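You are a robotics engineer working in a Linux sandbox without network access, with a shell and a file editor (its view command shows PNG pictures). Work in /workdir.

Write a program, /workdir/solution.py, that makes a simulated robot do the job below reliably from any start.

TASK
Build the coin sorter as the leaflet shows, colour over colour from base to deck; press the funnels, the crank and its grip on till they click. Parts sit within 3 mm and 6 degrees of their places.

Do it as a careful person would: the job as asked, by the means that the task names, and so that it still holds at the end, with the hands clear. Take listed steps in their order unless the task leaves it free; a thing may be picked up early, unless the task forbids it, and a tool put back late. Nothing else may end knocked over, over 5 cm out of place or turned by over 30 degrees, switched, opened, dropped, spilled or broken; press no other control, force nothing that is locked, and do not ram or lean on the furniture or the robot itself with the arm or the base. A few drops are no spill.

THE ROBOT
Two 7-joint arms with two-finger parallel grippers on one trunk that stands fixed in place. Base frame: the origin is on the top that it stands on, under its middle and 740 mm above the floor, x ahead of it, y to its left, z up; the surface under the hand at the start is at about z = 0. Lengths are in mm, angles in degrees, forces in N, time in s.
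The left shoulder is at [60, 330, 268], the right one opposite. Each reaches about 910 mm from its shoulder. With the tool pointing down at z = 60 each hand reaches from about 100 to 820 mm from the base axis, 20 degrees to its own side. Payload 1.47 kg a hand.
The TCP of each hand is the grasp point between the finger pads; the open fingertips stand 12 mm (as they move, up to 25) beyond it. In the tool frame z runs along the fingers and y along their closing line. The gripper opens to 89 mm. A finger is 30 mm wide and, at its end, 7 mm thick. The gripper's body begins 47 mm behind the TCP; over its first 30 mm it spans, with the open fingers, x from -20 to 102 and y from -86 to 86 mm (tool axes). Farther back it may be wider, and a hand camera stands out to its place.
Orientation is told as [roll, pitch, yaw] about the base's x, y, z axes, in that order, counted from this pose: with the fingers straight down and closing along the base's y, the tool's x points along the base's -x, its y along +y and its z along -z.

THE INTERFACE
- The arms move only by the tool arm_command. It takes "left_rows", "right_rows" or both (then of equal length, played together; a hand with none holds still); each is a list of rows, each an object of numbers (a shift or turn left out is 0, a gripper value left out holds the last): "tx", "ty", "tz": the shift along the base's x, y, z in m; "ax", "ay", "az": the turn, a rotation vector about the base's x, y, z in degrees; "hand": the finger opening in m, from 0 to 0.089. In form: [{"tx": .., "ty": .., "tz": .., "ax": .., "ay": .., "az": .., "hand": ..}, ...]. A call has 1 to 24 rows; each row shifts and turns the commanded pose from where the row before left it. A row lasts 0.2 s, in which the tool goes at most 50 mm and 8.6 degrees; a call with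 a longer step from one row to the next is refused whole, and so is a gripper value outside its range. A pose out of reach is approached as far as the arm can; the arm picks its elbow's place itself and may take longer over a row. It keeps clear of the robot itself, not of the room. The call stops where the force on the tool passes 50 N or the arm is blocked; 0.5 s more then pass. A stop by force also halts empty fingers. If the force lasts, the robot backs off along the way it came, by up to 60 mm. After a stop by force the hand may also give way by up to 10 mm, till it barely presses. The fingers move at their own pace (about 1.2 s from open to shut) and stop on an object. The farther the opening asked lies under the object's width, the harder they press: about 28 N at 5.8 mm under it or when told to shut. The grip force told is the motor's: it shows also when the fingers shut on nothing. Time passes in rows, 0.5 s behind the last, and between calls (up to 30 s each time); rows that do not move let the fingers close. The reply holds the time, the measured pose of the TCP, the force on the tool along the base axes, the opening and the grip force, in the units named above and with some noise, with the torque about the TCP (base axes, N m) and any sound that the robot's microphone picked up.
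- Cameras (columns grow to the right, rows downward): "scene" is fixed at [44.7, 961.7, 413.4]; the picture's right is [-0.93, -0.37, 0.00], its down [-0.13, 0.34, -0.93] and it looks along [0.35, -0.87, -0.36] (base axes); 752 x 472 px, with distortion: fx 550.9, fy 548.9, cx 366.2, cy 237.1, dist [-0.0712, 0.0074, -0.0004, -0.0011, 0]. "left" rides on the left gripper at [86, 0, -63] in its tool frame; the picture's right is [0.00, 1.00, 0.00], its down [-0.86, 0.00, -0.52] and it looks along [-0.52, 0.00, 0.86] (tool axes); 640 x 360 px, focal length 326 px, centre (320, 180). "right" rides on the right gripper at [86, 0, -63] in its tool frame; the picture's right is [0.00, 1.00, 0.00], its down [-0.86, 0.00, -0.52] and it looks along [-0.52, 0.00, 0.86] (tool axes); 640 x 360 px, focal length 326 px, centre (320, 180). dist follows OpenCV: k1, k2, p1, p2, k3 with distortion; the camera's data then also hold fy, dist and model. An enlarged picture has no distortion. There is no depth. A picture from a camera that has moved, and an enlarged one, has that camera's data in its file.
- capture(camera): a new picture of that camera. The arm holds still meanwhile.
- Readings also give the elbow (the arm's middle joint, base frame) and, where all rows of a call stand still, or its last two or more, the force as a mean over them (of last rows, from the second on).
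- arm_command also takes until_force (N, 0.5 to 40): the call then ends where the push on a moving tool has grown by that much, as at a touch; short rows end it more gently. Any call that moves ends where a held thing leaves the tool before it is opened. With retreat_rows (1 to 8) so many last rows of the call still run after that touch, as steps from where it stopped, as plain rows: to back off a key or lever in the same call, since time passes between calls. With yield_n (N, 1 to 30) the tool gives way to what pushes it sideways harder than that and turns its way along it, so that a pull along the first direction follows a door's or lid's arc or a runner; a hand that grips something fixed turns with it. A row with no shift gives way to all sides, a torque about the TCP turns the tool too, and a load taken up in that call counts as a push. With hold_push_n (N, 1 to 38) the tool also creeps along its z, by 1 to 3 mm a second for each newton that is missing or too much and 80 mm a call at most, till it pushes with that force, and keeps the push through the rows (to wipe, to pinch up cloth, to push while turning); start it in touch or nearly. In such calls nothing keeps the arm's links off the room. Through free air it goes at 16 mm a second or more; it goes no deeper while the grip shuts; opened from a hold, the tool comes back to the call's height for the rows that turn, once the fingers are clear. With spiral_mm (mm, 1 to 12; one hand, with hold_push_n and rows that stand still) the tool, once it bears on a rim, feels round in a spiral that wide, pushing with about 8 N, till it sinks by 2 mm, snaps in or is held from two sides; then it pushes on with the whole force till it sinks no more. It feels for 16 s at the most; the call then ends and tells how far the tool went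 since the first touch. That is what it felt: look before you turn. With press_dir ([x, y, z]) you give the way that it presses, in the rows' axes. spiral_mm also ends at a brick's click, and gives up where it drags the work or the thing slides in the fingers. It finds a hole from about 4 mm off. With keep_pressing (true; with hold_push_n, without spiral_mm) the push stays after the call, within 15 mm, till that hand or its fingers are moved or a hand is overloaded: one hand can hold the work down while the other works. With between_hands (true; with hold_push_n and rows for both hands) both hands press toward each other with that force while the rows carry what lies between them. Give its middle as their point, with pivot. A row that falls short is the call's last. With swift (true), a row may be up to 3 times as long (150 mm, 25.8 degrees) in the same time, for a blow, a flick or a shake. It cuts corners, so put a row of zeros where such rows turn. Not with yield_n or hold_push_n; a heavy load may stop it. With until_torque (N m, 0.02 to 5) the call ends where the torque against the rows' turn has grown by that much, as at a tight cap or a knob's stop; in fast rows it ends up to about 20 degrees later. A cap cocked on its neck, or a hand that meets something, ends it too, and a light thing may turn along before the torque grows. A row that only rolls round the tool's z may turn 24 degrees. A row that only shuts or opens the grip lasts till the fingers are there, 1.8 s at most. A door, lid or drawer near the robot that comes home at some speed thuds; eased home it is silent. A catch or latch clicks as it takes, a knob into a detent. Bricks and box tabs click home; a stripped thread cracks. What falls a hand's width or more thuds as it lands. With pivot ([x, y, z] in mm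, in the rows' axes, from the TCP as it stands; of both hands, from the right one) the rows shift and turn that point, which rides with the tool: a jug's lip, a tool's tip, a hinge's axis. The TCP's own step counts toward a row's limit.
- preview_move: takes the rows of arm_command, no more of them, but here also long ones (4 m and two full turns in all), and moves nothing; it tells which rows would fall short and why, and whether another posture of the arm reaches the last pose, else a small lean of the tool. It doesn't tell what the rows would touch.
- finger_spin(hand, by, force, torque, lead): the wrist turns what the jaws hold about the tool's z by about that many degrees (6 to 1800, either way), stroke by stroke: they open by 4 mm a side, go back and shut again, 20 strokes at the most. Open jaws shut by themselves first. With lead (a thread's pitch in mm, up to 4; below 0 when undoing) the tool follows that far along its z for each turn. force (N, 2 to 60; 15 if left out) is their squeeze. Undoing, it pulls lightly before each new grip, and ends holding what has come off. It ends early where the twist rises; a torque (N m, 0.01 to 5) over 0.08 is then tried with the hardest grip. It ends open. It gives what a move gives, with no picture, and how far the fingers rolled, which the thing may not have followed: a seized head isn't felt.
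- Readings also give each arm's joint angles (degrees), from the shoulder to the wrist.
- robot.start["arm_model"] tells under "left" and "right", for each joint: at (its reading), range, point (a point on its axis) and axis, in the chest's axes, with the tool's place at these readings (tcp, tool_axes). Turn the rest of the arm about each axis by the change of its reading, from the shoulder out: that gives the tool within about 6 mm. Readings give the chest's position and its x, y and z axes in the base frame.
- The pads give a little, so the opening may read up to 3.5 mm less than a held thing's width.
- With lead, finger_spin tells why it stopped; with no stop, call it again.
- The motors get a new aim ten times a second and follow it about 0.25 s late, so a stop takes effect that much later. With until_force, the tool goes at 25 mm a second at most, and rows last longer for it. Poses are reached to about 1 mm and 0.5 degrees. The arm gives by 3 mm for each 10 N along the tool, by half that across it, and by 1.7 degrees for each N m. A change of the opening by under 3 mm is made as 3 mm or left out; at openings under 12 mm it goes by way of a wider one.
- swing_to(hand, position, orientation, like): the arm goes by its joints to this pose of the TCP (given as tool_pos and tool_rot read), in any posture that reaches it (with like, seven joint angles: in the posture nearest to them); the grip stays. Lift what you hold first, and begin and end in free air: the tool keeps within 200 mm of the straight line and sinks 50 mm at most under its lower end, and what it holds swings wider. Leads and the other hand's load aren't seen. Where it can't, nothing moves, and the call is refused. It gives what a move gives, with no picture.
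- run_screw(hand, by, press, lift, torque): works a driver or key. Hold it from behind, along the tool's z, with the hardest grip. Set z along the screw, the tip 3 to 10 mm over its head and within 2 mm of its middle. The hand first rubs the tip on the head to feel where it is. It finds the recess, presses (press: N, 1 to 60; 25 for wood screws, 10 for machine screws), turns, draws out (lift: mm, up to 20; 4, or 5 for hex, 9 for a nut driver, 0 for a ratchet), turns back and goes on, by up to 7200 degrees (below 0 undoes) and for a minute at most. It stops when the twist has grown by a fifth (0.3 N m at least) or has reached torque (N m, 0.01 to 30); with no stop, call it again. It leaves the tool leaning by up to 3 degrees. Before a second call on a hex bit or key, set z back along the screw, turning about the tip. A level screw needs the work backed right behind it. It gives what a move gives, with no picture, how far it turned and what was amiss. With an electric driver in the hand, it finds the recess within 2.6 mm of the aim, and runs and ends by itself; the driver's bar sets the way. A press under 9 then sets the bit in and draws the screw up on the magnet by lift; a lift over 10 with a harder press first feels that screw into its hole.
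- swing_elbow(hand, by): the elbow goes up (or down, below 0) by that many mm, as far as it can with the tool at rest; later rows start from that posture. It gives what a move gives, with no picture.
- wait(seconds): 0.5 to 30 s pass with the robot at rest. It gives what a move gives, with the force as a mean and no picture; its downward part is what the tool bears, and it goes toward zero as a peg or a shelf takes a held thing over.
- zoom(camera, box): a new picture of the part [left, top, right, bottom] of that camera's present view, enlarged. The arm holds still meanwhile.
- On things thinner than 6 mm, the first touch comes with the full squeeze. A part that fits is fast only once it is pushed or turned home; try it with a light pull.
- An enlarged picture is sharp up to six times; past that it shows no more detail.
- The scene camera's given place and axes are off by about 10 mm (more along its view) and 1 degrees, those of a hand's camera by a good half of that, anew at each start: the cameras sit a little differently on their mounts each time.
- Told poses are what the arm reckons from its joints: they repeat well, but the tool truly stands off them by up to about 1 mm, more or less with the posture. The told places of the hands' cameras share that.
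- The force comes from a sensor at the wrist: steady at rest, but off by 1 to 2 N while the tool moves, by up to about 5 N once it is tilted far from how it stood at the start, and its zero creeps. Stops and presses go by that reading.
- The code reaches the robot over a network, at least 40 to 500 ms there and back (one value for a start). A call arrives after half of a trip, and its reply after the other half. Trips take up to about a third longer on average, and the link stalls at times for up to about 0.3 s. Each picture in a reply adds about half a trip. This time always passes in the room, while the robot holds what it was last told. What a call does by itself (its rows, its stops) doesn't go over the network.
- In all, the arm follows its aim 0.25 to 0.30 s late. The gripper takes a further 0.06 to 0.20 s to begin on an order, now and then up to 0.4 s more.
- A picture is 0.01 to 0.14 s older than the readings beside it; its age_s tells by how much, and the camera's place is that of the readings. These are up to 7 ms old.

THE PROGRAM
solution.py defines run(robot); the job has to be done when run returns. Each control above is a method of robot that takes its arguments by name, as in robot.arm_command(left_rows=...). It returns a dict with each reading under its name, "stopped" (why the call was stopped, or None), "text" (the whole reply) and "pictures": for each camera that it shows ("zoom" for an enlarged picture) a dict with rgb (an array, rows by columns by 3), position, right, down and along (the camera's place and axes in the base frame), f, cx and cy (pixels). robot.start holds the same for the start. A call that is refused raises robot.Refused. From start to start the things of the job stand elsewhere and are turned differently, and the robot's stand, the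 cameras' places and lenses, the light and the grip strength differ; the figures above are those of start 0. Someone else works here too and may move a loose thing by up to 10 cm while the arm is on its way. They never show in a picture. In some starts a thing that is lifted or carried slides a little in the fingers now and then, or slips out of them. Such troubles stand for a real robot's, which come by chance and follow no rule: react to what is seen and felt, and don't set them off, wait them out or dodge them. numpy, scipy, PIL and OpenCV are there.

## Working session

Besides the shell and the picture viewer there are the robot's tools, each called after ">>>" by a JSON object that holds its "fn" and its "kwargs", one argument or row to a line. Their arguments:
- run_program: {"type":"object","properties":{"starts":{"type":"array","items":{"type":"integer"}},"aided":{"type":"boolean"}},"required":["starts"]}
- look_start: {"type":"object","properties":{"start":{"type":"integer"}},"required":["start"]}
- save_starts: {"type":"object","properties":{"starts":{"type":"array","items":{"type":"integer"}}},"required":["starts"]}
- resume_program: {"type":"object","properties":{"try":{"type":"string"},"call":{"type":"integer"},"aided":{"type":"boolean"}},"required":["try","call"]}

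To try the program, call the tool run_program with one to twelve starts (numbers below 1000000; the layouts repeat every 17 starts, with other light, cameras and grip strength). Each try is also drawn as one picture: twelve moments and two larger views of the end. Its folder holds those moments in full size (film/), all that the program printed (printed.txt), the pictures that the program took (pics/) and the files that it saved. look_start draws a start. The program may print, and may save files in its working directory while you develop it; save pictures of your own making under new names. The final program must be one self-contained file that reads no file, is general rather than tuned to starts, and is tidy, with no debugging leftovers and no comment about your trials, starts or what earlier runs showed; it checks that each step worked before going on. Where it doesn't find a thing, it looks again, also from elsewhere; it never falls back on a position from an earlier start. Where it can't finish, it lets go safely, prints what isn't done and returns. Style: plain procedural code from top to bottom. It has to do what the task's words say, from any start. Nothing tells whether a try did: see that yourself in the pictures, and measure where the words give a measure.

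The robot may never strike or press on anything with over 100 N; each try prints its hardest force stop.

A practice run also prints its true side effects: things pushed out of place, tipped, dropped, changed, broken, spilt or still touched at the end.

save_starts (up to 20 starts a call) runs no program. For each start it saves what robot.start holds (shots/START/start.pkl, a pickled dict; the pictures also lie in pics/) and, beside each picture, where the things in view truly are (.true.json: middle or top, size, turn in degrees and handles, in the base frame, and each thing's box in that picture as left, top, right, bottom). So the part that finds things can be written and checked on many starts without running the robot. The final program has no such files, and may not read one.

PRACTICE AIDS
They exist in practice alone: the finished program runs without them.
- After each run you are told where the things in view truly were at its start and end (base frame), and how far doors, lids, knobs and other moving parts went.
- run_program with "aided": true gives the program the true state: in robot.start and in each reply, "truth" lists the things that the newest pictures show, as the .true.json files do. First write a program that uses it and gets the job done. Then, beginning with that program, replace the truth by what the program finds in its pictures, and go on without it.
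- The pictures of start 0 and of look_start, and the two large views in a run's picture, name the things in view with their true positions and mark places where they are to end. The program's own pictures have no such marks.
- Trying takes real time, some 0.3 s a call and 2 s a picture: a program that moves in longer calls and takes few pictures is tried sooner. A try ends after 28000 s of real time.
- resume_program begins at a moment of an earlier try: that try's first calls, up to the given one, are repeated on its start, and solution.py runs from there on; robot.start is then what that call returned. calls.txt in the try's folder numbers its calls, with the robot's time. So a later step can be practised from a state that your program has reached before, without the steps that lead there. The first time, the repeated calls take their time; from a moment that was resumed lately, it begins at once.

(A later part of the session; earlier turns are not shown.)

```bash
cd /workdir/dev; cat src/f_survey.py src/g_plan.py
```

```text
# ---------------------------------------------------------------- learning where everything is

FOUND = 0.42
SURVEY = {'right': [(430, -260), (430, 0), (160, -220), (160, 20)],
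          'left': [(430, 240), (430, 480), (200, 480), (190, 240)]}
SEARCH_ORDER = ['base', 'deck', 'hopper ring', 'star wheel', 'funnel', 'tube', 'pillar', 'crank', 'grip']


def area_around(point, reach):
    return np.array([point[:2] - reach, point[:2] + reach])


def loose_parts(job):
    return [item for item in job.kit if item not in job.built and not item.missing]


def look_over_bench(job, lean):
    """Pictures of the whole bench, from the hands that are free."""
    shots = []
    for name, targets in SURVEY.items():
        for target in targets:
            for arm in sorted(free_arms(job), key=lambda arm: arm.name != name):
                try:
                    go_and_face(job, [arm], np.array([*target, 0.0]), 430, lean)
                except Setback:
                    continue
                shots.append(photograph(job, arm))
                break
    if not shots:
        raise Setback('the bench cannot be looked over')
    return shots


def calibrate(job, arm, base):
    """Learn how the camera truly sits on this hand, from pictures of the base.

    Those of the whole bench count too: only where the base is off the middle do they show the camera's roll.
    """
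    for _ in range(3):
        views = [(330, 15), (290, 30), (290, 30), (340, 45), (330, 30)]
        shots = [shot for shot in job.overview if shot.arm is arm]
        shots += look_around(job, [arm], middle_of(base), views, base, margin=0)
        sightings = [(shot, *find(base, [shot], [], area_around(middle_of(base), 95), heights=(0,))) for shot in shots]
        sightings = [(shot, pose) for shot, quality, pose in sightings if quality > 0.3]
        sightings = [(shot, pose) for shot, pose in sightings if norm((pose - sightings[-1][1])[:3, 3]) < 25]
        if len(sightings) < 4:
            continue
        corners = np.c_[CORNERS, np.full(4, base.high[2])]
        pixels = [project(shot, place(pose, corners)) for shot, pose in sightings]
        last = sightings[-1][1]
        rough = shift(*last[:2, 3]) @ turn(2, yaw_of(last))

        def misses(change):
            arm.mount = varied(np.eye(4), change[:6])
            base.pose = rough @ shift(*change[6:8]) @ turn(2, change[8])
            return np.concatenate([(project(shot, place(base.pose, corners)) - seen).ravel()
                                   for (shot, _), seen in zip(sightings, pixels)] + [change[:3] / 6, change[3:6]])

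        misses(least_squares(misses, np.zeros(9), loss='soft_l1').x)
        base.pose, share = fit(base, base.pose, list(map(first, sightings)), [3, 3, 0.01, 0.01, 0.01, 2],
                               widths=(8, 5, 3, 2, 1.5), mount_slack=[4, 4, 6, 1, 1, 1])
        if share > 0.55:
            return
    raise Setback(f'the {arm.name} camera cannot be calibrated on the base')


def heights_for(item):
    """What a part may lie on: the bench, a tray, the deck's strips or what it was last seen on."""
    heights = [0, TRAY_TOP] + [20] * (item.kind == 'deck')
    last = 0 if item.missing else underside(item, item.pose)
    return heights + [last] * bool(last > max(heights) + 4)


def note_pose(item, quality, pose):
    """Take a pose that was found for a part, if it is good enough; a round part gets its x axis upmost."""
    item.missing = quality < FOUND
    if not item.missing:
        pose = shift(z=max(0, -underside(item, pose))) @ pose
        upright = item.period or abs(pose[2, 2]) > 0.999
        item.pose = pose if upright else pose @ turn(2, np.degrees(np.arctan2(pose[2, 1], pose[2, 0])))
    return not item.missing


def inspect(job, item):
    """Look closely from two sides at where a part seems to be, and tell whether it is there."""
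    middle, reach = middle_of(item), 190 + norm(item.high - item.low) / 2
    try:
        shots = look_around(job, free_arms(job), middle, [(reach, 35)] * 2, item)
    except Setback:
        return note_pose(item, 0, None)
    return note_pose(item, *find(item, shots, seen_things(job, item), area_around(middle, 15),
                                 heights=heights_for(item)))


def check_loose_parts(job, shots):
    """Mark as missing the loose parts that the pictures should show and do not."""
    for item in loose_parts(job):
        things = seen_things(job, item)
        showing = [shot for shot in shots if shown_part(item, item.pose, [shot], things) > 0.9]
        if showing and settle(item, item.pose, showing, things, 3)[0] < 0.25:
            item.missing = True


def search_levels(job, item, shots, area):
    """The quality and the pose of a part's best fit on the bench, on the base or on the deck."""
    levels = [(area, (0, TRAY_TOP))]
    for floor in (other for other in seen_things(job, item) if other.name in ('base', 'deck')):
        tops = (21,) if floor.kind == 'base' else (6, 10.5)
        levels.append((area_around(floor.pose[:3, 3], 110), floor.pose[2, 3] + np.array(tops)))
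    return max((find(item, shots, seen_things(job, item), area, heights=heights) for area, heights in levels),
               key=first)


def locate(job, item):
    """Search for a missing part: round the place where it was last, then over the whole bench from new angles."""
    item.ruled_out = []
    for lean in ([None] if item.pose is not None else []) + [15, 30]:
        if lean is None:
            target = middle_of(item) * (1, 1, 0)
            shots, area = look_around(job, free_arms(job), target, [(420, 15)] * 2), area_around(target, 180)
        else:
            shots, area = look_over_bench(job, lean), BENCH
        check_loose_parts(job, shots)
        for _ in range(3):
            quality, pose = search_levels(job, item, shots, area)
            if not note_pose(item, 1.25 * quality, pose):
                break
            if inspect(job, item):
                item.ruled_out = []
                return True
            item.ruled_out.append(middle_of(item))
    return False


def survey(job):
    """Find the base, calibrate both cameras on it, and find the leaflet and the parts."""
    base = job.kit[0]
    unknown = thing('unknown', [block(90, 900, -900, 900, 0, 130), block(490, 900, -900, 900, 0, 280)], np.eye(4))
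    job.room.append(unknown)
    for arm in job.arms.values():
        choose_rest(job, arm)
    shots = job.overview
    for lean in (0, 15, 30):
        shots += look_over_bench(job, lean)
        for arm in {shot.arm for shot in shots}:
            balance_white(arm, [shot for shot in shots if shot.arm is arm])
        if note_pose(base, *max((find(base, [shot], [], heights=(0,)) for shot in shots), key=first)):
            break
    else:
        raise Setback('the base is not to be found')
    for arm in reversed(job.arms.values()):
        calibrate(job, arm, base)
    leaflet = find_leaflet(shots)
    job.room.append(thing('leaflet', [block(530, 900, -900, 900, 0, 280)], np.eye(4)) if leaflet.missing else leaflet)
    doubtful = []
    for item in sorted(job.kit[1:], key=lambda item: SEARCH_ORDER.index(item.kind)):
        rests = item.rests[:1 if item.kind in ('pillar', 'crank') else 4]
        quality, pose = find(item, shots, seen_things(job), rests=rests, heights=heights_for(item))
        deceptive = item.kind in ('pillar', 'crank', 'grip')
        if note_pose(item, quality, pose) and (deceptive or quality < 0.52 or pose[2, 2] < 0.9):
            doubtful.append(item)
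    if not any(item.missing for item in job.kit):
        job.room.remove(unknown)
    for item in doubtful:
        inspect(job, item)
    for item in job.kit:
        if item.missing:
            locate(job, item)
    job.room = [item for item in job.room if item is not unknown]
    job.room += [thing('holder', [lathe([(10, 0), (17, 0), (17, 21), (10, 21)])], shift(*item.pose[:2, 3]))
                 for item in loose_parts(job) if item.kind == 'pillar']
# ---------------------------------------------------------------- planning a transfer

CRUISING_HEIGHT = 135.0
# By how much the fingers stand wider than a part, to take it and to let it go.
PICK_PLAY, TIGHT_PLAY, RELEASE_PLAY = 14.0, 6.0, 10.0
# Grasps that cost this much serve only to set a part aside or to turn it over.
MAKESHIFT = 150


def grasp_of(width, low, tilt=0, frame=LEVEL, across=None, cost=0):
    """A way to hold a part: the tool's pose in the part's frame, leaning by tilt from the z axis of a frame on it.

    The fingers reach down to the height low in that frame, and by across past its axis. A lean that brings the
    camera low costs more, since the camera then judges distances poorly.
    """
    cos, sin = around(1, abs(tilt))
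    across = 15 * cos + 10 * sin if across is None else across
    tip = shift(np.sign(tilt) * (15 * cos - across), 0, low + 15 * sin)
    pose = frame @ tip @ turn(1, tilt) @ FINGERS_DOWN @ shift(z=-fingertip(width))
    return Record(pose=pose, width=width, cost=cost + max(0.8 * tilt, -1.3 * tilt))


def grasps_of(item):
    """The ways to hold a part, the best first."""
    slight, aslant, width = (0, 20, -20), (45, -45, 60, -60, 75, -75, 90, -90), 2 * item.high[1]
    if item.kind == 'deck':
        grasps = [grasp_of(12, 9, tilt, frame) for tilt in slight for frame in turn(2, range(0, 360, 30))]
    elif item.kind == 'hopper ring':
        grasps = [grasp_of(5, 14, tilt, frame) for tilt in slight for frame in shift(60.6) @ turn(2, (90, 270))]
    elif item.kind == 'star wheel':
        grasps = [grasp_of(26, 22, tilt, frame) for tilt in slight for frame in turn(2, (0, 30, 60))]
    elif item.kind == 'crank':
        grasps = [grasp_of(22, 2.5, tilt, frame) for tilt in slight for frame in shift(3) @ turn(2, (0, 180))]
        grasps += [grasp_of(66, low, tilt, frame, 9, MAKESHIFT) for low, roll in ((-4, 0), (0, 180))
                   for tilt in aslant[:4] for frame in shift(22, 0, 6) @ turn(0, roll) @ turn(2, (90, 270))]
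    else:
        low, low_aslant, low_inverted = {'tube': (38, 28, 22), 'funnel': (13, 7, 16.3), 'pillar': (74, 62, 40),
                                         'grip': (8, 2.5, 0)}[item.kind]
        across = min(width / 2 - 2.5, 12)
        grasps = [grasp_of(width, low - abs(tilt) / 6, tilt) for tilt in (0, 15, -15, 30, -30)]
        grasps += [grasp_of(width, low_aslant, tilt, across=across) for tilt in aslant]
        if item.kind == 'funnel':
            # Upside down, it is taken by its collar.
            width, across = 2 * (TUBE_RADIUS[item.colour] + 3.2), 17
        grasps += [grasp_of(width, low_inverted, tilt, end_over_end(item), across, MAKESHIFT) for tilt in aslant]
    if item.kind in ('tube', 'funnel', 'grip'):
        endways = shift(*item.middle) @ turn(2, 90) @ turn(0, 90)
        grasps += [grasp_of(item.high[2], low, tilt, endways, 7, MAKESHIFT + 3 * (low + 7))
                   for low in (-7, -1) for tilt in (5, -5, 30, -30)]
    return sorted(grasps, key=cost_of)


def stations(item, pose, grasp, depth=12):
    """Poses of the tool about a grasp: drawn far back, just clear of the part, at it, and lifted with it."""
    tool = pose @ grasp
    clear = fingertip(0) - place(inverse(grasp), item.skin)[:, 2].min() + 8
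    far = np.clip((CRUISING_HEIGHT + 25 - tool[2, 3]) / max(-tool[2, 2], 0.1), clear + 40, max(150, clear + 40))
    rise = max(CRUISING_HEIGHT - underside(item, pose), depth + 25)
    return tool @ shift(z=-far), tool @ shift(z=-clear), tool, shift(z=rise) @ tool


def crowding(job, item, pose, grasp, opening, depth=12):
    """How tight it is for the gripper on its way to and from a grasp; infinite where it would touch something."""
    far, near, tool, lifted = stations(item, pose, grasp, depth)
    balls = gripper_balls(opening)
    centres = place(np.array([far, near, (near + tool) / 2, tool, (tool + lifted) / 2, lifted]), balls[:, :3])
    radii = balls[:, 3] + 4 * (balls[:, 3] > 0)
    floor = np.where(radii > 0, TRAY_TOP, np.clip(underside(item, pose), 0, TRAY_TOP))
    if (centres[..., 2] - radii - floor).min() < 1:
        return np.inf
    body = [other for other in job.room if other.name in ('foot', 'stand')]
    gaps = np.minimum(distance(obstacles(job, [item]), centres, radii + 20), distance(body, centres, radii + 32) - 12)
    gaps = (gaps - radii).min(0)
    return np.inf if gaps.min() < 1.2 else (np.exp(-gaps / 5) * (1 + radii / 2)).sum()


def hidden_part(job, item, pose, tool):
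    """How much of a part other things hide from the camera of a tool, from 0 to 1."""
    points = place(pose, item.skin[::len(item.skin) // 12 + 1])
    return 1 - in_plain_sight(place(tool, CAMERA[:3, 3]), points, seen_things(job, item)).mean()


def best_way(job, arm, item, poses, grasp, openings, depth=None):
    """The best of the poses of a part to take it in, or with a depth to put it in; None if there is none.

    The fingers get the first of the openings for which there is room. A way costs more where the camera
    will not see the part, and where the tool stood when something went wrong.
    """
    ways = []
    for pose in (pose for pose in poses if (pose @ grasp)[2, 2] < 0.1):
        for rank, opening in enumerate(openings):
            cost = 25 * rank + crowding(job, item, pose, grasp, opening, depth or 12)
            if np.isfinite(cost):
                break
        else:
            continue
        far, near, tool, lifted = stations(item, pose, grasp, depth or 12)
        found = best_posture(job, arm, [far, tool, lifted] if depth is None else [lifted, tool, far])
        if found is None:
            continue
        if depth is None:
            cost += 50 * (hidden_part(job, item, pose, far) + hidden_part(job, item, pose, near))
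        else:
            cost += 150 * hidden_part(job, item, shift(z=depth + 22) @ pose, shift(z=depth + 22) @ tool)
        cost += 60 * sum(norm((tool - other)[:3, 3]) < 12 and np.abs(tool - other)[:3, :3].max() < 0.2
                         for other in job.shunned)
        ways.append(Record(cost=cost + found[0], arm=arm, grasp=grasp, pose=pose, joints=found[1], opening=opening))
    return min(ways, key=cost_of, default=None)


def plan_transfer(job, item, goals, depth):
    """The best arm and grasp to take a part to one of the goals, which lie that deep in other parts; or None."""
    best, poses = None, same_poses(item, item.pose)
    if item.two_ended:
        poses = np.concatenate([poses, poses @ end_over_end(item)])
    for grasp in grasps_of(item):
        if (best and best.cost < grasp.cost + 45) or (depth and grasp.cost >= MAKESHIFT):
            break
        for arm in job.arms.values():
            way = best_way(job, arm, item, poses, grasp.pose, (grasp.width + PICK_PLAY, grasp.width + TIGHT_PLAY))
            onward = way and best_way(job, arm, item, goals, grasp.pose, [grasp.width + RELEASE_PLAY], depth)
            if onward:
                way.cost, way.width = way.cost + onward.cost + grasp.cost + 10 * arm.resting, grasp.width
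                best = min(best or way, way, key=cost_of)
    return best


def plan_step(job, step):
    return plan_transfer(job, step.item, same_poses(step.item, goal_of(step)), step.depth)


def plan_ahead(job, step, pose):
    """The plan for a step as it would be with its part in this pose, once the steps before it are done."""
    present = [item.pose for item in job.kit]
    for earlier in job.steps[:job.steps.index(step)]:
        earlier.item.pose = goal_of(earlier)
    step.item.pose = pose
    plan = plan_step(job, step)
    for item, kept in zip(job.kit, present):
        item.pose = kept
    return plan


def bare_share(job, spots, radius):
    """How much of the ground about each spot the first pictures show as bare bench, from 0 to 1."""
    patch = np.vstack([around(radius * share, range(0, 360, 30)) for share in (0.4, 1)])
    patches = spots[:, None] + np.c_[patch, np.zeros(len(patch))]
    return np.max([(sample(colour_layer(shot, 'wood'), project(shot, patches))
                    * in_picture(project(shot, patches))).mean(1) for shot in job.overview], 0)


def spare_places(job, item):
    """For each arm, up to three spots of bare bench that have much room about them."""
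    spots = np.mgrid[140:520:20, -380:600:20, 0:1].reshape(3, -1).T.astype(float)
    radius = norm(item.high - item.low) / 2 + 12
    bare = bare_share(job, spots, radius)
    room = distance(obstacles(job), spots + 15 * UP, 120.0)
    room = np.minimum(room, distance(job.kit[:1], spots, 200.0) - 50)
    chosen = []
    for arm in job.arms.values():
        stretch = norm(spots[:, :2] - arm.shoulder[:2])
        merit = np.where((bare > 0.85) & (room > radius) & (stretch < 560), room - np.abs(stretch - 380) / 6, -np.inf)
        for _ in range(3):
            if np.isfinite(merit.max()):
                chosen.append(spots[merit.argmax()])
                merit[norm(spots - chosen[-1]) < 70] = -np.inf
    return chosen


def places_aside(job, item):
    """Places to put a part down in, upright ones and lying ones; each is a stack of poses that are as good."""
    upright = [turn(2, range(0, 360, 30)) @ grounded(item, LEVEL)] * (item.kind != 'pillar')
    lying = [turn(2, yaw) @ grounded(item, rest) @ turn(2, [0] if item.period else [90, 270])
             for rest in item.rests if abs(rest[2, 2]) < 0.5 for yaw in range(0, 360, 45)]
    spots = spare_places(job, item)
    return [[shift(*spot) @ poses for spot in spots for poses in kind] for kind in (upright, lying) if kind and spots]


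def plan_aside(job, step):
    """A plan and the goals to move a part to a spare place, best to one from which it can go straight in; or None."""
    item, kinds = step.item, places_aside(job, step.item)
    plans = [plan_transfer(job, item, np.concatenate(places), 0) for places in kinds]
    for places in (places for places, plan in zip(kinds, plans) if plan):
        onward = [plan_ahead(job, step, poses[0]) for poses in places]
        costs = np.array([plan.cost if plan else np.inf for plan in onward])
        for limit in (costs.min() + 30, 1000) if np.isfinite(costs.min()) else ():
            goals = np.concatenate([poses for poses, cost in zip(places, costs) if cost < limit])
            plan = plan_transfer(job, item, goals, 0)
            if plan:
                return plan, goals
    return next(((plan, np.concatenate(places)) for places, plan in zip(kinds, plans) if plan), None)


def plan_nudge(job, item):
    """A way to set the shut fingertips on a part's top, with the stroke that draws it into the open; or None."""
    def tightness(stroke):
        return np.exp(-distance(obstacles(job, [item]), skin + stroke, 60.0) / 12).mean()

    skin, ways = place(item.pose, item.skin), []
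    top = skin[skin[:, 2] > skin[:, 2].max() - 1].mean(0)
    for heading in range(0, 360, 30):
        direction = np.r_[around(1, heading), 0]
        gain = 1 - max(tightness(12 * direction), tightness(25 * direction)) / tightness(0)
        for lead, yaw in ((lead, yaw) for lead in (0, 4, 8) for yaw in (heading, heading + 180) if gain > 0.2):
            tool = shift(*(top + lead * direction)) @ turn(2, yaw) @ FINGERS_DOWN @ shift(z=-fingertip(0))
            grasp, stroke = inverse(item.pose) @ tool, 2 * (13 - lead) * direction
            if np.isfinite(crowding(job, item, shift(*stroke) @ item.pose, grasp, 0)):
                for way in filter(None, (best_way(job, arm, item, [item.pose], grasp, [0]) for arm in free_arms(job))):
                    way.cost, way.stroke = way.cost + 8 * lead - 400 * gain, stroke
                    ways.append(way)
    return min(ways, key=cost_of, default=None)
```

```bash
cd /workdir/dev; cat src/h_handle.py
```

```text
# ---------------------------------------------------------------- taking a part and putting it down

def follow(job, item, shot):
    """Correct a part's pose by a picture in which it should be about where it was, and tell whether it is."""
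    things, last = seen_things(job, item), item.pose
    quality, pose = settle(item, last, [shot], things, 2, trust=0.8)
    if quality < 0.65:
        near_by = find(item, [shot], things, area_around(middle_of(item), 15), heights=heights_for(item), in_view=0.3)
        quality, pose = max((quality + 0.05, pose), near_by, key=first)
    if note_pose(item, quality, pose) and max(pose_error(item, item.pose, last)) < 8:
        item.pose = aligned(item, item.pose, last)
        return True
    return False


def holds_load(job, arm):
    return max(arm.width - 4.5, 1.5) < opening_of(job, arm) < arm.width + 3


def approach(job, item, plan):
    """Go to just clear of a part, correcting its pose by two pictures on the way down; tells the tool's pose at it."""
    arm, item.pose = plan.arm, plan.pose
    travel(job, arm, plan.joints)
    set_fingers(job, arm, plan.opening)
    for _ in range(2):
        if not follow(job, item, photograph(job, arm, item)):
            if item.missing:
                job.shunned.append(plan.pose @ plan.grasp)
            raise Setback(f'the {item.name} does not lie as it did')
        _, near, tool, _ = stations(item, item.pose, plan.grasp)
        must_move(job, arm, near, until_force=8)
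    return tool


def close_on(job, item, plan):
    """Go to a part and close the fingers on it."""
    arm, plan.arm.width = plan.arm, plan.width
    tool = approach(job, item, plan)
    item.missing = True
    job.shunned.append(tool)
    if not move(job, arm, tool, stride=5, until_force=5):
        if norm((tool_of(job, arm) - tool)[:3, 3]) > 6:
            raise Setback(f'the fingers met something on their way to the {item.name}')
        move(job, arm, shift(z=1.5) @ arm.aim)
    set_fingers(job, arm, 0)
    pause(job)
    if not holds_load(job, arm):
        raise Setback(f'the fingers did not close on the {item.name}')
    job.shunned.pop()
    item.missing, item.origin = False, item.pose
    arm.load, arm.grasp = item, inverse(tool_of(job, arm)) @ item.pose
    arm.grasp[1, 3] += place(inverse(plan.grasp), item.middle)[1] - place(arm.grasp, item.middle)[1]


def take(job, item, plan):
    close_on(job, item, plan)
    arm, lifted = plan.arm, stations(item, item.pose, plan.grasp)[3]
    must_move(job, arm, shift(z=20) @ arm.aim, stride=5)
    must_move(job, arm, shift(z=lifted[2, 3] - arm.aim[2, 3]) @ arm.aim)


def carry(job, arm, goals, depth):
    """Bring the load high over the handiest of the goals, and tell which that is; None if none can be reached."""
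    for _ in range(4):
        way = best_way(job, arm, arm.load, goals, inverse(arm.grasp), [arm.width + RELEASE_PLAY], depth)
        if way is None:
            return None
        try:
            travel(job, arm, way.joints)
            return way.pose
        except Setback:
            pause(job)
            if not holds_load(job, arm):
                raise
    return None


def measure_load(job, arm, shot):
    """Correct by a picture how the part sits in the fingers; it may have slid or swung."""
    item, closing = arm.load, shot.tool[:3, 1]
    if not holds_load(job, arm):
        raise Setback(f'the {item.name} has slipped out')
    aside = unit(np.cross(closing, UP))
    axes, pivot = np.c_[aside, closing, np.cross(aside, closing)], place(inverse(item.pose) @ shot.tool, 12 * UP)
    # Slide, swing, slack, and by how much better the fit must be than that of the part at rest in the fingers.
    cases = [(0, 0, [0.3, 0.4, 0.3, 0.5, 0.5, 1.5], 0)]
    cases += [(slide, 0, [0.4, 0.4, 2, 0.5, 0.5, 1.5], 0.05) for slide in (*range(2, 21, 3), -3, -6, -9)]
    cases += [(slide, swing, [2, 0.4, 2, 0.7, 3, 1.5], 0.15) for slide in (0, 6) for swing in (0, 8, -8, 18, -18)]
    best = 0.22, None
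    for slide, swing, slack, handicap in cases:
        if best[0] + handicap < 0.85:
            guess = varied(item.pose, np.r_[-slide * UP, swing * closing], pivot)
            pose, share = fit(item, guess, [shot], slack, axes=axes, widths=(10, 7, 5, 3, 2, 1.5))
            best = max(best, (share - handicap, pose), key=first)
    if best[1] is None:
        raise Setback(f'the {item.name} cannot be made out in the fingers')
    item.pose = best[1]
    arm.grasp = inverse(shot.tool) @ item.pose


def tool_for(arm, goal):
    """The pose of the tool that has its load at the goal, with the least turn from where it is."""
    return aligned(arm.load, goal, arm.load.pose) @ inverse(arm.grasp)


def let_go(job, arm):
    """Open the fingers and draw the hand back."""
    item, arm.load = arm.load, None
    set_fingers(job, arm, arm.width + RELEASE_PLAY)
    far, near, _, _ = stations(item, item.pose, inverse(arm.grasp))
    must_move(job, arm, near, stride=8)
    must_move(job, arm, far)


def lay_down(job, arm, goals):
    """Put the load down at one of the goals and let go; tell whether that could be done."""
    item = arm.load
    for _ in range(3):
        goal = carry(job, arm, goals, 0)
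        if goal is None:
            break
        try:
            measure_load(job, arm, photograph(job, arm))
        except Setback:
            if not holds_load(job, arm):
                raise
        above, target = arm.aim, tool_for(arm, goal)
        if move(job, arm, shift(z=25) @ target, until_force=6):
            move(job, arm, shift(z=-3) @ target, stride=2, until_force=3)
        if tool_of(job, arm)[2, 3] < target[2, 3] + 9 or not holds_load(job, arm):
            let_go(job, arm)
            item.missing = not follow(job, item, photograph(job, arm, item))
            return True
        job.shunned.append(target)
        must_move(job, arm, above, stride=10)
    return False


def set_aside(job, step):
    """Move a part to where it can be taken in another way; tell whether a way was found."""
    plan, goals = plan_aside(job, step) or (None, None)
    if plan is not None:
        take(job, step.item, plan)
        if not lay_down(job, plan.arm, goals):
            raise Setback(f'the {step.item.name} cannot be set aside')
    return plan is not None


def nudge(job, item):
    """Draw a part that cannot be taken a little way into the open; tell whether a way was found."""
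    plan = plan_nudge(job, item)
    if plan is not None:
        arm, plan.opening = plan.arm, 40
        tool = approach(job, item, plan)
        set_fingers(job, arm, 0)
        move(job, arm, shift(z=-3) @ tool, stride=1, until_force=3)
        pause(job)
        move(job, arm, shift(*plan.stroke) @ arm.aim, stride=2, until_force=8)
        must_move(job, arm, shift(z=80) @ arm.aim, stride=8)
        item.pose = shift(*plan.stroke * 0.6) @ item.pose
        inspect(job, item)
    return plan is not None


# ---------------------------------------------------------------- putting a part in

def shift_built(job, anchor, pose):
    """Take a new pose for a part of the sorter; what is built on it goes along, and if it went far, all does."""
    change = pose @ inverse(anchor.pose)
    far = norm((pose - anchor.pose)[:3, 3]) > 8
    for item in job.built[0 if far else job.built.index(anchor):]:
        item.pose = change @ item.pose


def measure_anchor(job, anchor, shots, guess=None):
    """Correct by pictures where a part of the sorter is, and tell whether it is about where it was, or at the guess."""
    things = seen_things(job, anchor) + [arm.load for arm in job.arms.values() if arm.load is not None]
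    pose, share = fit(anchor, anchor.pose if guess is None else guess, shots, [3, 3, 0.4, 0.03, 0.03, 3], things,
                      widths=(8, 5, 3, 2, 1.5))
    if share > 0.45:
        shift_built(job, anchor, pose)
    return share > 0.45


def locate_anchor(job, arms, anchor):
    """Search for a part of the sorter round the place where it was; those on the deck's post can only have turned."""
    on_post, origin = anchor.kind in ('star wheel', 'crank'), anchor.pose[:3, 3]
    reach = 40 if on_post else 140
    for lean in (15, 30):
        shots = look_around(job, arms, origin, [(260 + reach, lean)] * 2, anchor, reach)
        if measure_anchor(job, anchor, shots):
            return
        quality, pose = find(anchor, shots, [], area_around(origin, reach), [LEVEL], origin[2:], in_view=0.4)
        if quality > 0.25 and not (on_post and norm(pose[:3, 3] - origin) > 8):
            guess = shift(*pose[:2, 3], origin[2]) @ turn(2, yaw_of(aligned(anchor, pose, anchor.pose)))
            if measure_anchor(job, anchor, shots, guess):
                return
    raise Setback(f'the {anchor.name} is not to be found')


def bear(job, arm, zero, push):
    """Move the aim so that the tool bears down with this force and gives way to the side."""
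    felt = force_of(job, arm) - zero - push * UP
    along = arm.aim[:3, 2]
    step = 0.17 * (felt + along * (along @ felt))
    move(job, arm, shift(*(step * min(1, 3 / max(norm(step), 1e-6)))) @ arm.aim)
    pause(job)


def push_home(job, arm, target, clicks, most):
    """Go down to the tool's pose at which the part is home, giving way to the side; tell by how much it stays above.

    While the tool does not sink, the push grows up to the force most.
    """
    pause(job)
    zero, job.sounds = force_of(job, arm), ''
    move(job, arm, shift(z=-1) @ target, stride=3, until_force=4)
    pause(job)
    push, stalled, before, deepest = 6, 0, np.inf, -16 if clicks else -4
    for _ in range(40):
        felt, gap = (force_of(job, arm) - zero)[2], tool_of(job, arm)[2, 3] - target[2, 3]
        if 'snap' in job.sounds or (not clicks and gap < 1.5 and felt > 3) or stalled > 2 or gap < deepest:
            break
        if before - gap < 0.6:
            stalled += push == most
            push = min(push + 6, most)
        before = gap
        bear(job, arm, zero, push)
    if norm(force_of(job, arm) - zero) > 4:
        move(job, arm, shift(*(tool_of(job, arm) - arm.aim)[:3, 3]) @ arm.aim)
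    return gap


def put_in(job, arm, step):
    """Line the load up over its place by a picture, put it in and let go.

    If it does not go in, it is tried again a little off, first along the camera's line of sight.
    """
    item, anchor, lined_up = step.item, step.anchor, False
    for along, across in [(0, 0), (0, 0), (1.4, 0), (-1.4, 0), (0, 1.4), (0, -1.4), (2.8, 0), (-2.8, 0)]:
        if not lined_up and carry(job, arm, same_poses(item, goal_of(step)), step.depth) is None:
            break
        must_move(job, arm, shift(z=step.depth + 22) @ tool_for(arm, goal_of(step)), until_force=8)
        job.shunned.append(tool_for(arm, goal_of(step)))
        shot = photograph(job, arm)
        measure_load(job, arm, shot)
        if other_way_round(item, item.pose, [shot]):
            arm.grasp, item.origin = arm.grasp @ end_over_end(item), item.origin @ end_over_end(item)
            raise Setback(f'the {item.name} is held the wrong way round')
        lined_up = item.kind == 'deck' or measure_anchor(job, anchor, [shot])
        if not lined_up:
            must_move(job, arm, stations(item, item.pose, inverse(arm.grasp))[3])
            locate_anchor(job, [arm], anchor)
            continue
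        job.shunned.pop()
        sideways = unit(arm.aim[:3, 1] * (1, 1, 0))
        target = shift(*(along * np.cross(sideways, UP) + across * sideways)) @ tool_for(arm, goal_of(step))
        must_move(job, arm, shift(z=step.depth + 14) @ target)
        gap = push_home(job, arm, target, step.clicks, 27 if step.clicks else 14)
        step.clicked |= step.clicks and 'snap' in job.sounds
        if step.clicks and not step.clicked and gap < 4.5:
            measure_load(job, arm, photograph(job, arm))
            gap = (item.pose - goal_of(step))[2, 3]
        if step.clicked or -4 < gap < min(0.45 * step.depth, 4.5):
            return let_go(job, arm)
    raise Setback(f'the {item.name} does not go in')


def press(job, step):
    """Press a part that stands at its place down with the fingertips, till it clicks."""
    item, goals = step.item, same_poses(step.item, goal_of(step))
    opening, top = {'funnel': (34, 26), 'crank': (11, 12), 'grip': (0, 29.2)}[item.kind]
    ways = [best_way(job, arm, item, goals, grasp_of(opening, top, 0, frame).pose, [opening])
            for frame in turn(2, (0, 180)[:1 + bool(item.period)]) for arm in free_arms(job)]
    way = min(filter(None, ways), key=lambda way: way.cost + 30 * way.arm.resting, default=None)
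    if way is None:
        raise Setback(f'the {item.name} cannot be reached to press it')
    arm = way.arm
    travel(job, arm, way.joints)
    set_fingers(job, arm, opening)
    if not follow(job, item, photograph(job, arm, item)):
        raise Setback(f'the {item.name} does not stand as it did')
    far, near, tool, _ = stations(item, shift(*(item.pose - way.pose)[:2, 3]) @ way.pose, way.grasp)
    must_move(job, arm, shift(z=5) @ near, until_force=8)
    push_home(job, arm, tool, True, 38)
    step.clicked |= 'snap' in job.sounds
    must_move(job, arm, far)
    return arm


def sits_right(job, step, shots):
    """Whether the pictures show the part at its place; its pose is set to what they show there."""
    item, goal, things = step.item, goal_of(step), seen_things(job, step.item)
    quality, pose = settle(item, goal, shots, things, 3)
    for rise in (step.depth / 2, step.depth) if quality < 0.65 else ():
        raised_quality, raised = settle(item, shift(z=rise) @ goal, shots, things, 3)
        if raised_quality > quality + 0.08:
            quality, pose = raised_quality, raised
    off, turned = pose_error(item, pose, goal)
    item.missing, item.pose = quality < FOUND, aligned(item, pose, goal)
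    return not item.missing and off < 2.6 and turned < 4


def confirm(job, step, shots=()):
    """Whether the part sits at its place, by the pictures or else by a closer look from two sides."""
    item = step.item
    if not (shots and measure_anchor(job, step.anchor, shots) and sits_right(job, step, shots)):
        item.missing, item.pose = False, goal_of(step)
        shots = look_around(job, free_arms(job), middle_of(item), [(240, 30)] * 2, item, margin=50)
        measure_anchor(job, step.anchor, shots)
        if not sits_right(job, step, shots):
            return False
    item.pose = goal_of(step)
    return True
```

```bash
cd /workdir/dev; cat src/i_main.py; cat harness.py
```

```text
# ---------------------------------------------------------------- the job

TRIES = 8


def withdraw(job, arm):
    """Rise clear of the parts; fingers that hold nothing for certain open first."""
    pause(job)
    arm.aim = tool_of(job, arm)
    if arm.load is not None and not holds_load(job, arm):
        arm.load.missing, arm.load = True, None
    balls = hand_balls(job, arm)
    centres = place(arm.aim, balls[:, :3])
    if centres[:, 2].min() > CRUISING_HEIGHT - 5 and room_for(obstacles(job), centres, balls[:, 3]) > 25:
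        return
    if arm.load is None:
        if opening_of(job, arm) < arm.width + 5:
            set_fingers(job, arm, arm.width + PICK_PLAY)
        move(job, arm, arm.aim @ shift(z=-40))
    lowest = place(arm.aim, hand_balls(job, arm)[:, :3])[:, 2].min()
    move(job, arm, shift(z=max(CRUISING_HEIGHT - lowest, 30)) @ arm.aim)


def put_back(job, arm):
    """Get rid of the load safely: where it came from, on a spare place, or on what is under the hand."""
    item = arm.load
    for goals in [same_poses(item, item.origin), *map(np.concatenate, places_aside(job, item))]:
        if lay_down(job, arm, goals):
            return
    move(job, arm, shift(z=-underside(item, item.pose)) @ arm.aim, until_force=3)
    let_go(job, arm)
    item.missing = True


def free_hand(job, arm):
    """Get a hand clear of the parts and empty."""
    for _ in range(3):
        try:
            withdraw(job, arm)
            if arm.load is not None:
                put_back(job, arm)
            return
        except Setback as setback:
            print(f'Setback: {setback}.')


def fell_into_place(job, step):
    """Whether a part that went missing over its place stands in or on it."""
    item, last = step.item, step.item.pose
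    if step.anchor in job.built and norm((last - goal_of(step))[:2, 3]) < 40:
        confirm(job, step)
        if item.missing:
            item.pose = last
    return not item.missing


def recover(job, setback):
    """After a setback, get the hands free and search for the parts that have gone missing."""
    print(f'Setback: {setback}.')
    for arm in job.arms.values():
        if not arm.resting:
            free_hand(job, arm)
    try:
        for step in job.steps * 2:
            item = step.item
            if item.missing and item.pose is not None and not (fell_into_place(job, step) or locate(job, item)):
                item.pose = None
    except Setback as setback:
        print(f'Setback: {setback}.')


def look_over_base(job, kinds):
    """Measure the base anew; the parts of these kinds that do not sit right on it count as not built."""
    base = job.kit[0]
    shots = look_around(job, free_arms(job), middle_of(base), [(320, 25)] * 2, base, margin=15)
    if not measure_anchor(job, base, shots):
        locate_anchor(job, free_arms(job), base)
    for step in job.steps:
        if step.item.kind in kinds and not confirm(job, step, shots):
            job.built.remove(step.item)
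            raise Setback(f'the {step.item.name} does not sit right')


def bring(job, step):
    """Take a part to its place, by way of a spare place if it cannot go there as it lies. Tells the arm."""
    item = step.item
    for _ in range(4):
        if item.missing and not locate(job, item):
            raise Setback(f'the {item.name} is not to be found')
        plan = plan_step(job, step)
        if plan is not None:
            take(job, item, plan)
            put_in(job, plan.arm, step)
            return plan.arm
        if step.tries == 1 or not (set_aside(job, step) or nudge(job, item)):
            break
    raise Setback(f'the {item.name} cannot be reached')


def stands_at_place(step):
    if step.item.missing:
        return False
    off, turned = pose_error(step.item, step.item.pose, goal_of(step))
    return off < 7 and turned < 12


def do_step(job, step):
    """Put a part in and make sure that it has clicked if it is to, or else that it sits right."""
    if step.item.kind == 'deck':
        look_over_base(job, ('funnel', 'pillar') if step.tries < 4 else ())
    seated = stands_at_place(step) and confirm(job, step)
    if not (seated or (step.clicks and stands_at_place(step))):
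        arm = bring(job, step)
        seated = step.clicked or confirm(job, step, [photograph(job, arm)])
    if step.clicks and not (seated and step.clicked) and stands_at_place(step):
        arm = press(job, step)
        seated = step.clicked or (step.tries > 2 and confirm(job, step, [photograph(job, arm)]))
    if not seated:
        raise Setback(f'the {step.item.name} does not sit right')


def is_ill_placed(job, step):
    """Whether a part might roll off its tray, or the growing sorter would make it hard to reach."""
    item = step.item
    if abs(item.pose[2, 2]) < 0.5 and underside(item, item.pose) > 4:
        return True
    if distance(job.kit[:1], middle_of(item), 150.0) < 150:
        plan = plan_ahead(job, step, item.pose)
        return plan is None or plan.cost > 170
    return False


def make_room_ahead(job):
    """Set aside the ill placed ones of the parts that come last."""
    for step in (step for step in job.steps if step.anchor is not job.kit[0]):
        for _ in range(3):
            try:
                if not step.item.missing and is_ill_placed(job, step):
                    set_aside(job, step)
                break
            except Setback as setback:
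                recover(job, setback)


def count_as_built(job, step):
    step.item.missing, step.item.pose = False, goal_of(step)
    job.built.append(step.item)
    job.shunned = []
    for arm in job.arms.values():
        arm.refused = []


def build(job):
    """Go through the leaflet's steps, stage by stage.

    Within a stage, a part that has fallen on the base comes first, and one that gives other trouble waits its turn.
    """
    def turn_of(step):
        fallen = not step.item.missing and distance(job.kit[:1], middle_of(step.item) * (1, 1, 0), 20.0) < 5
        return step.stage, step.tries - 2 * fallen

    while True:
        waiting = [step for step in job.steps if step.item not in job.built]
        if not waiting:
            return
        step = min(waiting, key=turn_of)
        if step.tries == TRIES:
            raise Setback(f'the {step.item.name} could not be put in')
        step.tries += 1
        try:
            do_step(job, step)
            count_as_built(job, step)
        except Setback as setback:
            if step.clicked:
                count_as_built(job, step)
            recover(job, setback)


def turn_crank(job, angle):
    """Take the crank by its grip and turn it about the deck's post."""
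    deck, _, star, _, grip = job.kit[-5:]
    changes = deck.pose @ turn(2, np.linspace(0, angle, int(abs(angle) / 8) + 2)[1:]) @ inverse(deck.pose)
    plan = plan_transfer(job, grip, changes[-1] @ same_poses(grip, grip.pose), 0)
    if plan is None:
        raise Setback('the grip cannot be reached')
    arm = plan.arm
    close_on(job, grip, plan)
    start, last = arm.aim, grip.pose
    for change in changes:
        move(job, arm, change @ start, stride=2, until_force=8)
    let_go(job, arm)
    grip.pose = last
    shift_built(job, star, changes[-1] @ star.pose)


def set_crank(job):
    """See that the star wheel and the crank point as the leaflet shows, turn them if not, and tell whether they do."""
    deck, _, star, crank, grip = job.kit[-5:]
    for _ in range(TRIES):
        try:
            shots = look_around(job, free_arms(job), middle_of(star), [(290, 20)] * 2, deck, margin=15)
            for anchor in (deck, star, crank):
                if not measure_anchor(job, anchor, shots):
                    locate_anchor(job, free_arms(job), anchor)
            grip.missing, grip.pose = False, goal_of(job.steps[-1])
            astray = [yaw_of(inverse(deck.pose) @ item.pose) for item in (star, crank)]
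            astray[0] -= 90 * round((astray[0] - astray[1]) / 90)
            if abs(np.mean(astray)) < 2.5:
                return np.abs(astray).max() < 6
            turn_crank(job, -np.mean(astray))
        except Setback as setback:
            print(f'Setback: {setback}.')
            for arm in job.arms.values():
                arm.load = None
                if not arm.resting:
                    free_hand(job, arm)
    return False


def run(robot):
    kit = make_kit()
    job = Record(robot=robot, readings=dict(robot.start), sounds='', room=make_room(), kit=kit, built=kit[:1],
                 steps=make_steps(kit), arms={name: make_arm(robot.start, name) for name in HANDS}, overview=[],
                 shunned=[], dice=np.random.default_rng(0))
    for arm in job.arms.values():
        arm.aim = tool_of(job, arm)
    not_done = []
    try:
        survey(job)
        make_room_ahead(job)
        build(job)
        if not set_crank(job):
            not_done.append('the crank does not point as the leaflet shows')
    except Setback as setback:
        print(f'Stopped: {setback}.')
    for arm in job.arms.values():
        try:
            park(job, arm)
        except Setback:
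            free_hand(job, arm)
    for step in job.steps:
        if step.item not in job.built:
            not_done.append(f'the {step.item.name} is not in place')
        elif step.clicks and not step.clicked:
            not_done.append(f'the {step.item.name} has not clicked')
    print('Not done: ' + '; '.join(not_done) + '.' if not_done else 'The coin sorter is built.')
# ---- dev harness
import pickle, time, copy, sys, traceback
np.set_printoptions(precision=1, suppress=True, linewidth=250)
LOG = open('log.txt', 'w', buffering=1)
DEV = Record(job=None, t=0, n=0, calls=0, depth=0, text='')
def log(*a): print(f'{DEV.t:6.1f} #{DEV.calls:<4d}' + ' ' * DEV.depth, *a, file=LOG)
def brief(v):
    if isinstance(v, np.ndarray):
        if v.shape == (4, 4): return f'<{v[:3, 3]} z{(v[:3, 2] * 100).round().astype(int)} a{np.degrees(np.arctan2(v[1, 0], v[0, 0])):.1f}>'
        return str(v) if v.size < 10 else '[..]'
    if hasattr(v, 'name'): return v.name
    if hasattr(v, 'item') and hasattr(v, 'anchor'): return v.item.name
    if hasattr(v, 'rgb'): return f'shot{v.n}'
    if hasattr(v, 'joints'): return f'plan {v.arm.name} c{v.cost:.0f} tool {brief(v.pose @ v.grasp)} q{v.joints.round()}'
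    if isinstance(v, (float, np.floating)): return f'{v:.2f}'
    if isinstance(v, (tuple, list)): return '(' + ','.join(map(brief, v[:8])) + ')' if len(v) < 9 else '(..)'
    return '' if isinstance(v, Record) else str(v)
def wrap(name, args=(), start=False, after=None, quiet=False):
    f = globals()[name]
    def g(*a, **k):
        t = time.process_time(); head = name + ' ' + ' '.join(brief(a[i]) for i in args if i < len(a))
        if start: log('>', head)
        DEV.depth += 1
        try: r = f(*a, **k)
        except Setback as e:
            DEV.depth -= 1; log(head, '!!', e); raise
        DEV.depth -= 1; t = time.process_time() - t
        if quiet and r is None and DEV.depth > 1: return r
        if not start or r is not None or after: log(head, '=', brief(r), after(*a) if after else '', f'[{t:.0f}s]' if t > 2 else '')
        return r
    globals()[name] = g
_order = order
def order(job, control, **k):
    DEV.job = job; DEV.calls += 1
    try: r = _order(job, control, **k)
    except Setback as e:
        log('REFUSED', control, str(e.__context__)[:200], k.get('like') and np.array(k['like']).round()); raise
    DEV.t = r.get('time_s', DEV.t)
    extra = [l for l in r['text'].split('\n') if l and not l.startswith(('left_', 'right_', 'chest', 'head pan', 'time_s', 'left j', 'right j'))]
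    text = ' / '.join(extra).replace('the force on the tool changed by as much as was asked', 'touch').split('; the commanded')
    if extra and control not in ('capture', 'zoom'): log('   |', control, text[0][:200], r.get('heard', '') if len(text) > 1 else '')
    return r
_photograph = photograph
def photograph(job, arm, *a, **k):
    s = _photograph(job, arm, *a, **k); DEV.n += 1; s.n = DEV.n
    pickle.dump(dict(arm=arm.name, mount=arm.mount, gains=arm.gains, tool=s.tool, focal=s.focal, centre=s.centre, opening=opening_of(job, arm),
                     png=cv2.imencode('.png', s.rgb)[1], poses=[None if p.missing else p.pose for p in job.kit], room=[(t.name, t.pose) for t in job.room],
                     load=arm.load and job.kit.index(arm.load)), open(f'shot{s.n}.pkl', 'wb'))
    return s
_fit = fit
def fit(item, pose, shots, *a, **k):
    r = _fit(item, pose, shots, *a, **k); DEV.share = r[1]; DEV.fits = getattr(DEV, 'fits', 0) + 1
    return r
_bear = bear
def bear(job, arm, zero, push):
    log(f'  bear {push}: at', tool_of(job, arm)[:3, 3], 'aim', arm.aim[:3, 3], 'F', force_of(job, arm) - zero, 'w', opening_of(job, arm)); return _bear(job, arm, zero, push)
_measure_load = measure_load
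def measure_load(job, arm, shot):
    g = arm.grasp; DEV.fits = 0
    try: _measure_load(job, arm, shot)
    finally:
        DEV.share = fit(arm.load, arm.load.pose, [shot], [.01] * 6, widths=(2, 1.5))[1]
        m = arm.load.middle; d = arm.grasp @ inverse(g)
        log(f'measure_load shot{shot.n} d', place(arm.grasp, m) - place(g, m), Rotation.from_matrix(d[:3, :3]).as_rotvec(degrees=True), f'share {DEV.share:.2f} fits {DEV.fits} w', opening_of(job, arm))
_settle = settle
def settle(*a, **k):
    r = _settle(*a, **k); DEV.q = r[0]; return r
_note = note_pose
def note_pose(item, quality, pose):
    DEV.q = quality; return _note(item, quality, pose)
sh = lambda job, item, *a: f'{DEV.share:.2f} {brief(item.pose)}'
qu = lambda job, item, *a: f'q{DEV.q:.2f} {brief(item.pose)}'
_find = find
def find(item, shots, things, area=BENCH, *a, **k):
    t = time.process_time(); r = _find(item, shots, things, area, *a, **k)
    if np.ptp(area[:, 0]) > 40 and (item.kind != 'base' or len(shots) > 1): log('find', item.name, f'{shots[0].n}-{shots[-1].n}', brief(r), f'[{time.process_time() - t:.0f}s]')
    return r
wrap('calibrate', (1,), after=lambda job, arm, base: f'{DEV.share:.2f} {brief(base.pose)} mount {arm.mount[:3, 3]}')
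wrap('inspect', (1,), after=lambda job, item: f'shot{DEV.n} ' + qu(job, item)); wrap('locate', (1,), True); wrap('plan_transfer', (1,), quiet=True); wrap('follow', (1, 2), after=qu)
wrap('measure_anchor', (1,), after=sh); wrap('push_home', (2,), after=lambda job, arm, *a: brief(tool_of(job, arm)) + job.sounds.strip())
wrap('sits_right', (1, 2), after=lambda job, step, s: f'q{DEV.q:.2f} off {(inverse(goal_of(step)) @ step.item.pose)[:3, 3]} {brief(pose_error(step.item, step.item.pose, goal_of(step)))}')
wrap('do_step', (1,), True); wrap('withdraw', (1,), True); wrap('carry', (1,), after=lambda job, arm, *a: f'{joints_of(job, arm).round()}')
for name in ('nudge', 'set_aside', 'press', 'put_back', 'look_over_base', 'set_crank', 'turn_crank'): wrap(name, (1,), True)
wrap('fell_into_place', (1,), True); wrap('locate_anchor', (2,), True); wrap('spare_places', (1,)); wrap('check_loose_parts', (), after=lambda job, s: [i.name for i in job.kit if i.missing])
_run = run
def run(robot):
    t = time.time()
    try: _run(robot)
    except Exception:
        log(traceback.format_exc()); print('CRASH', traceback.format_exc()[-300:])
    log('end; cpu', round(time.process_time()), 'wall', round(time.time() - t))
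```

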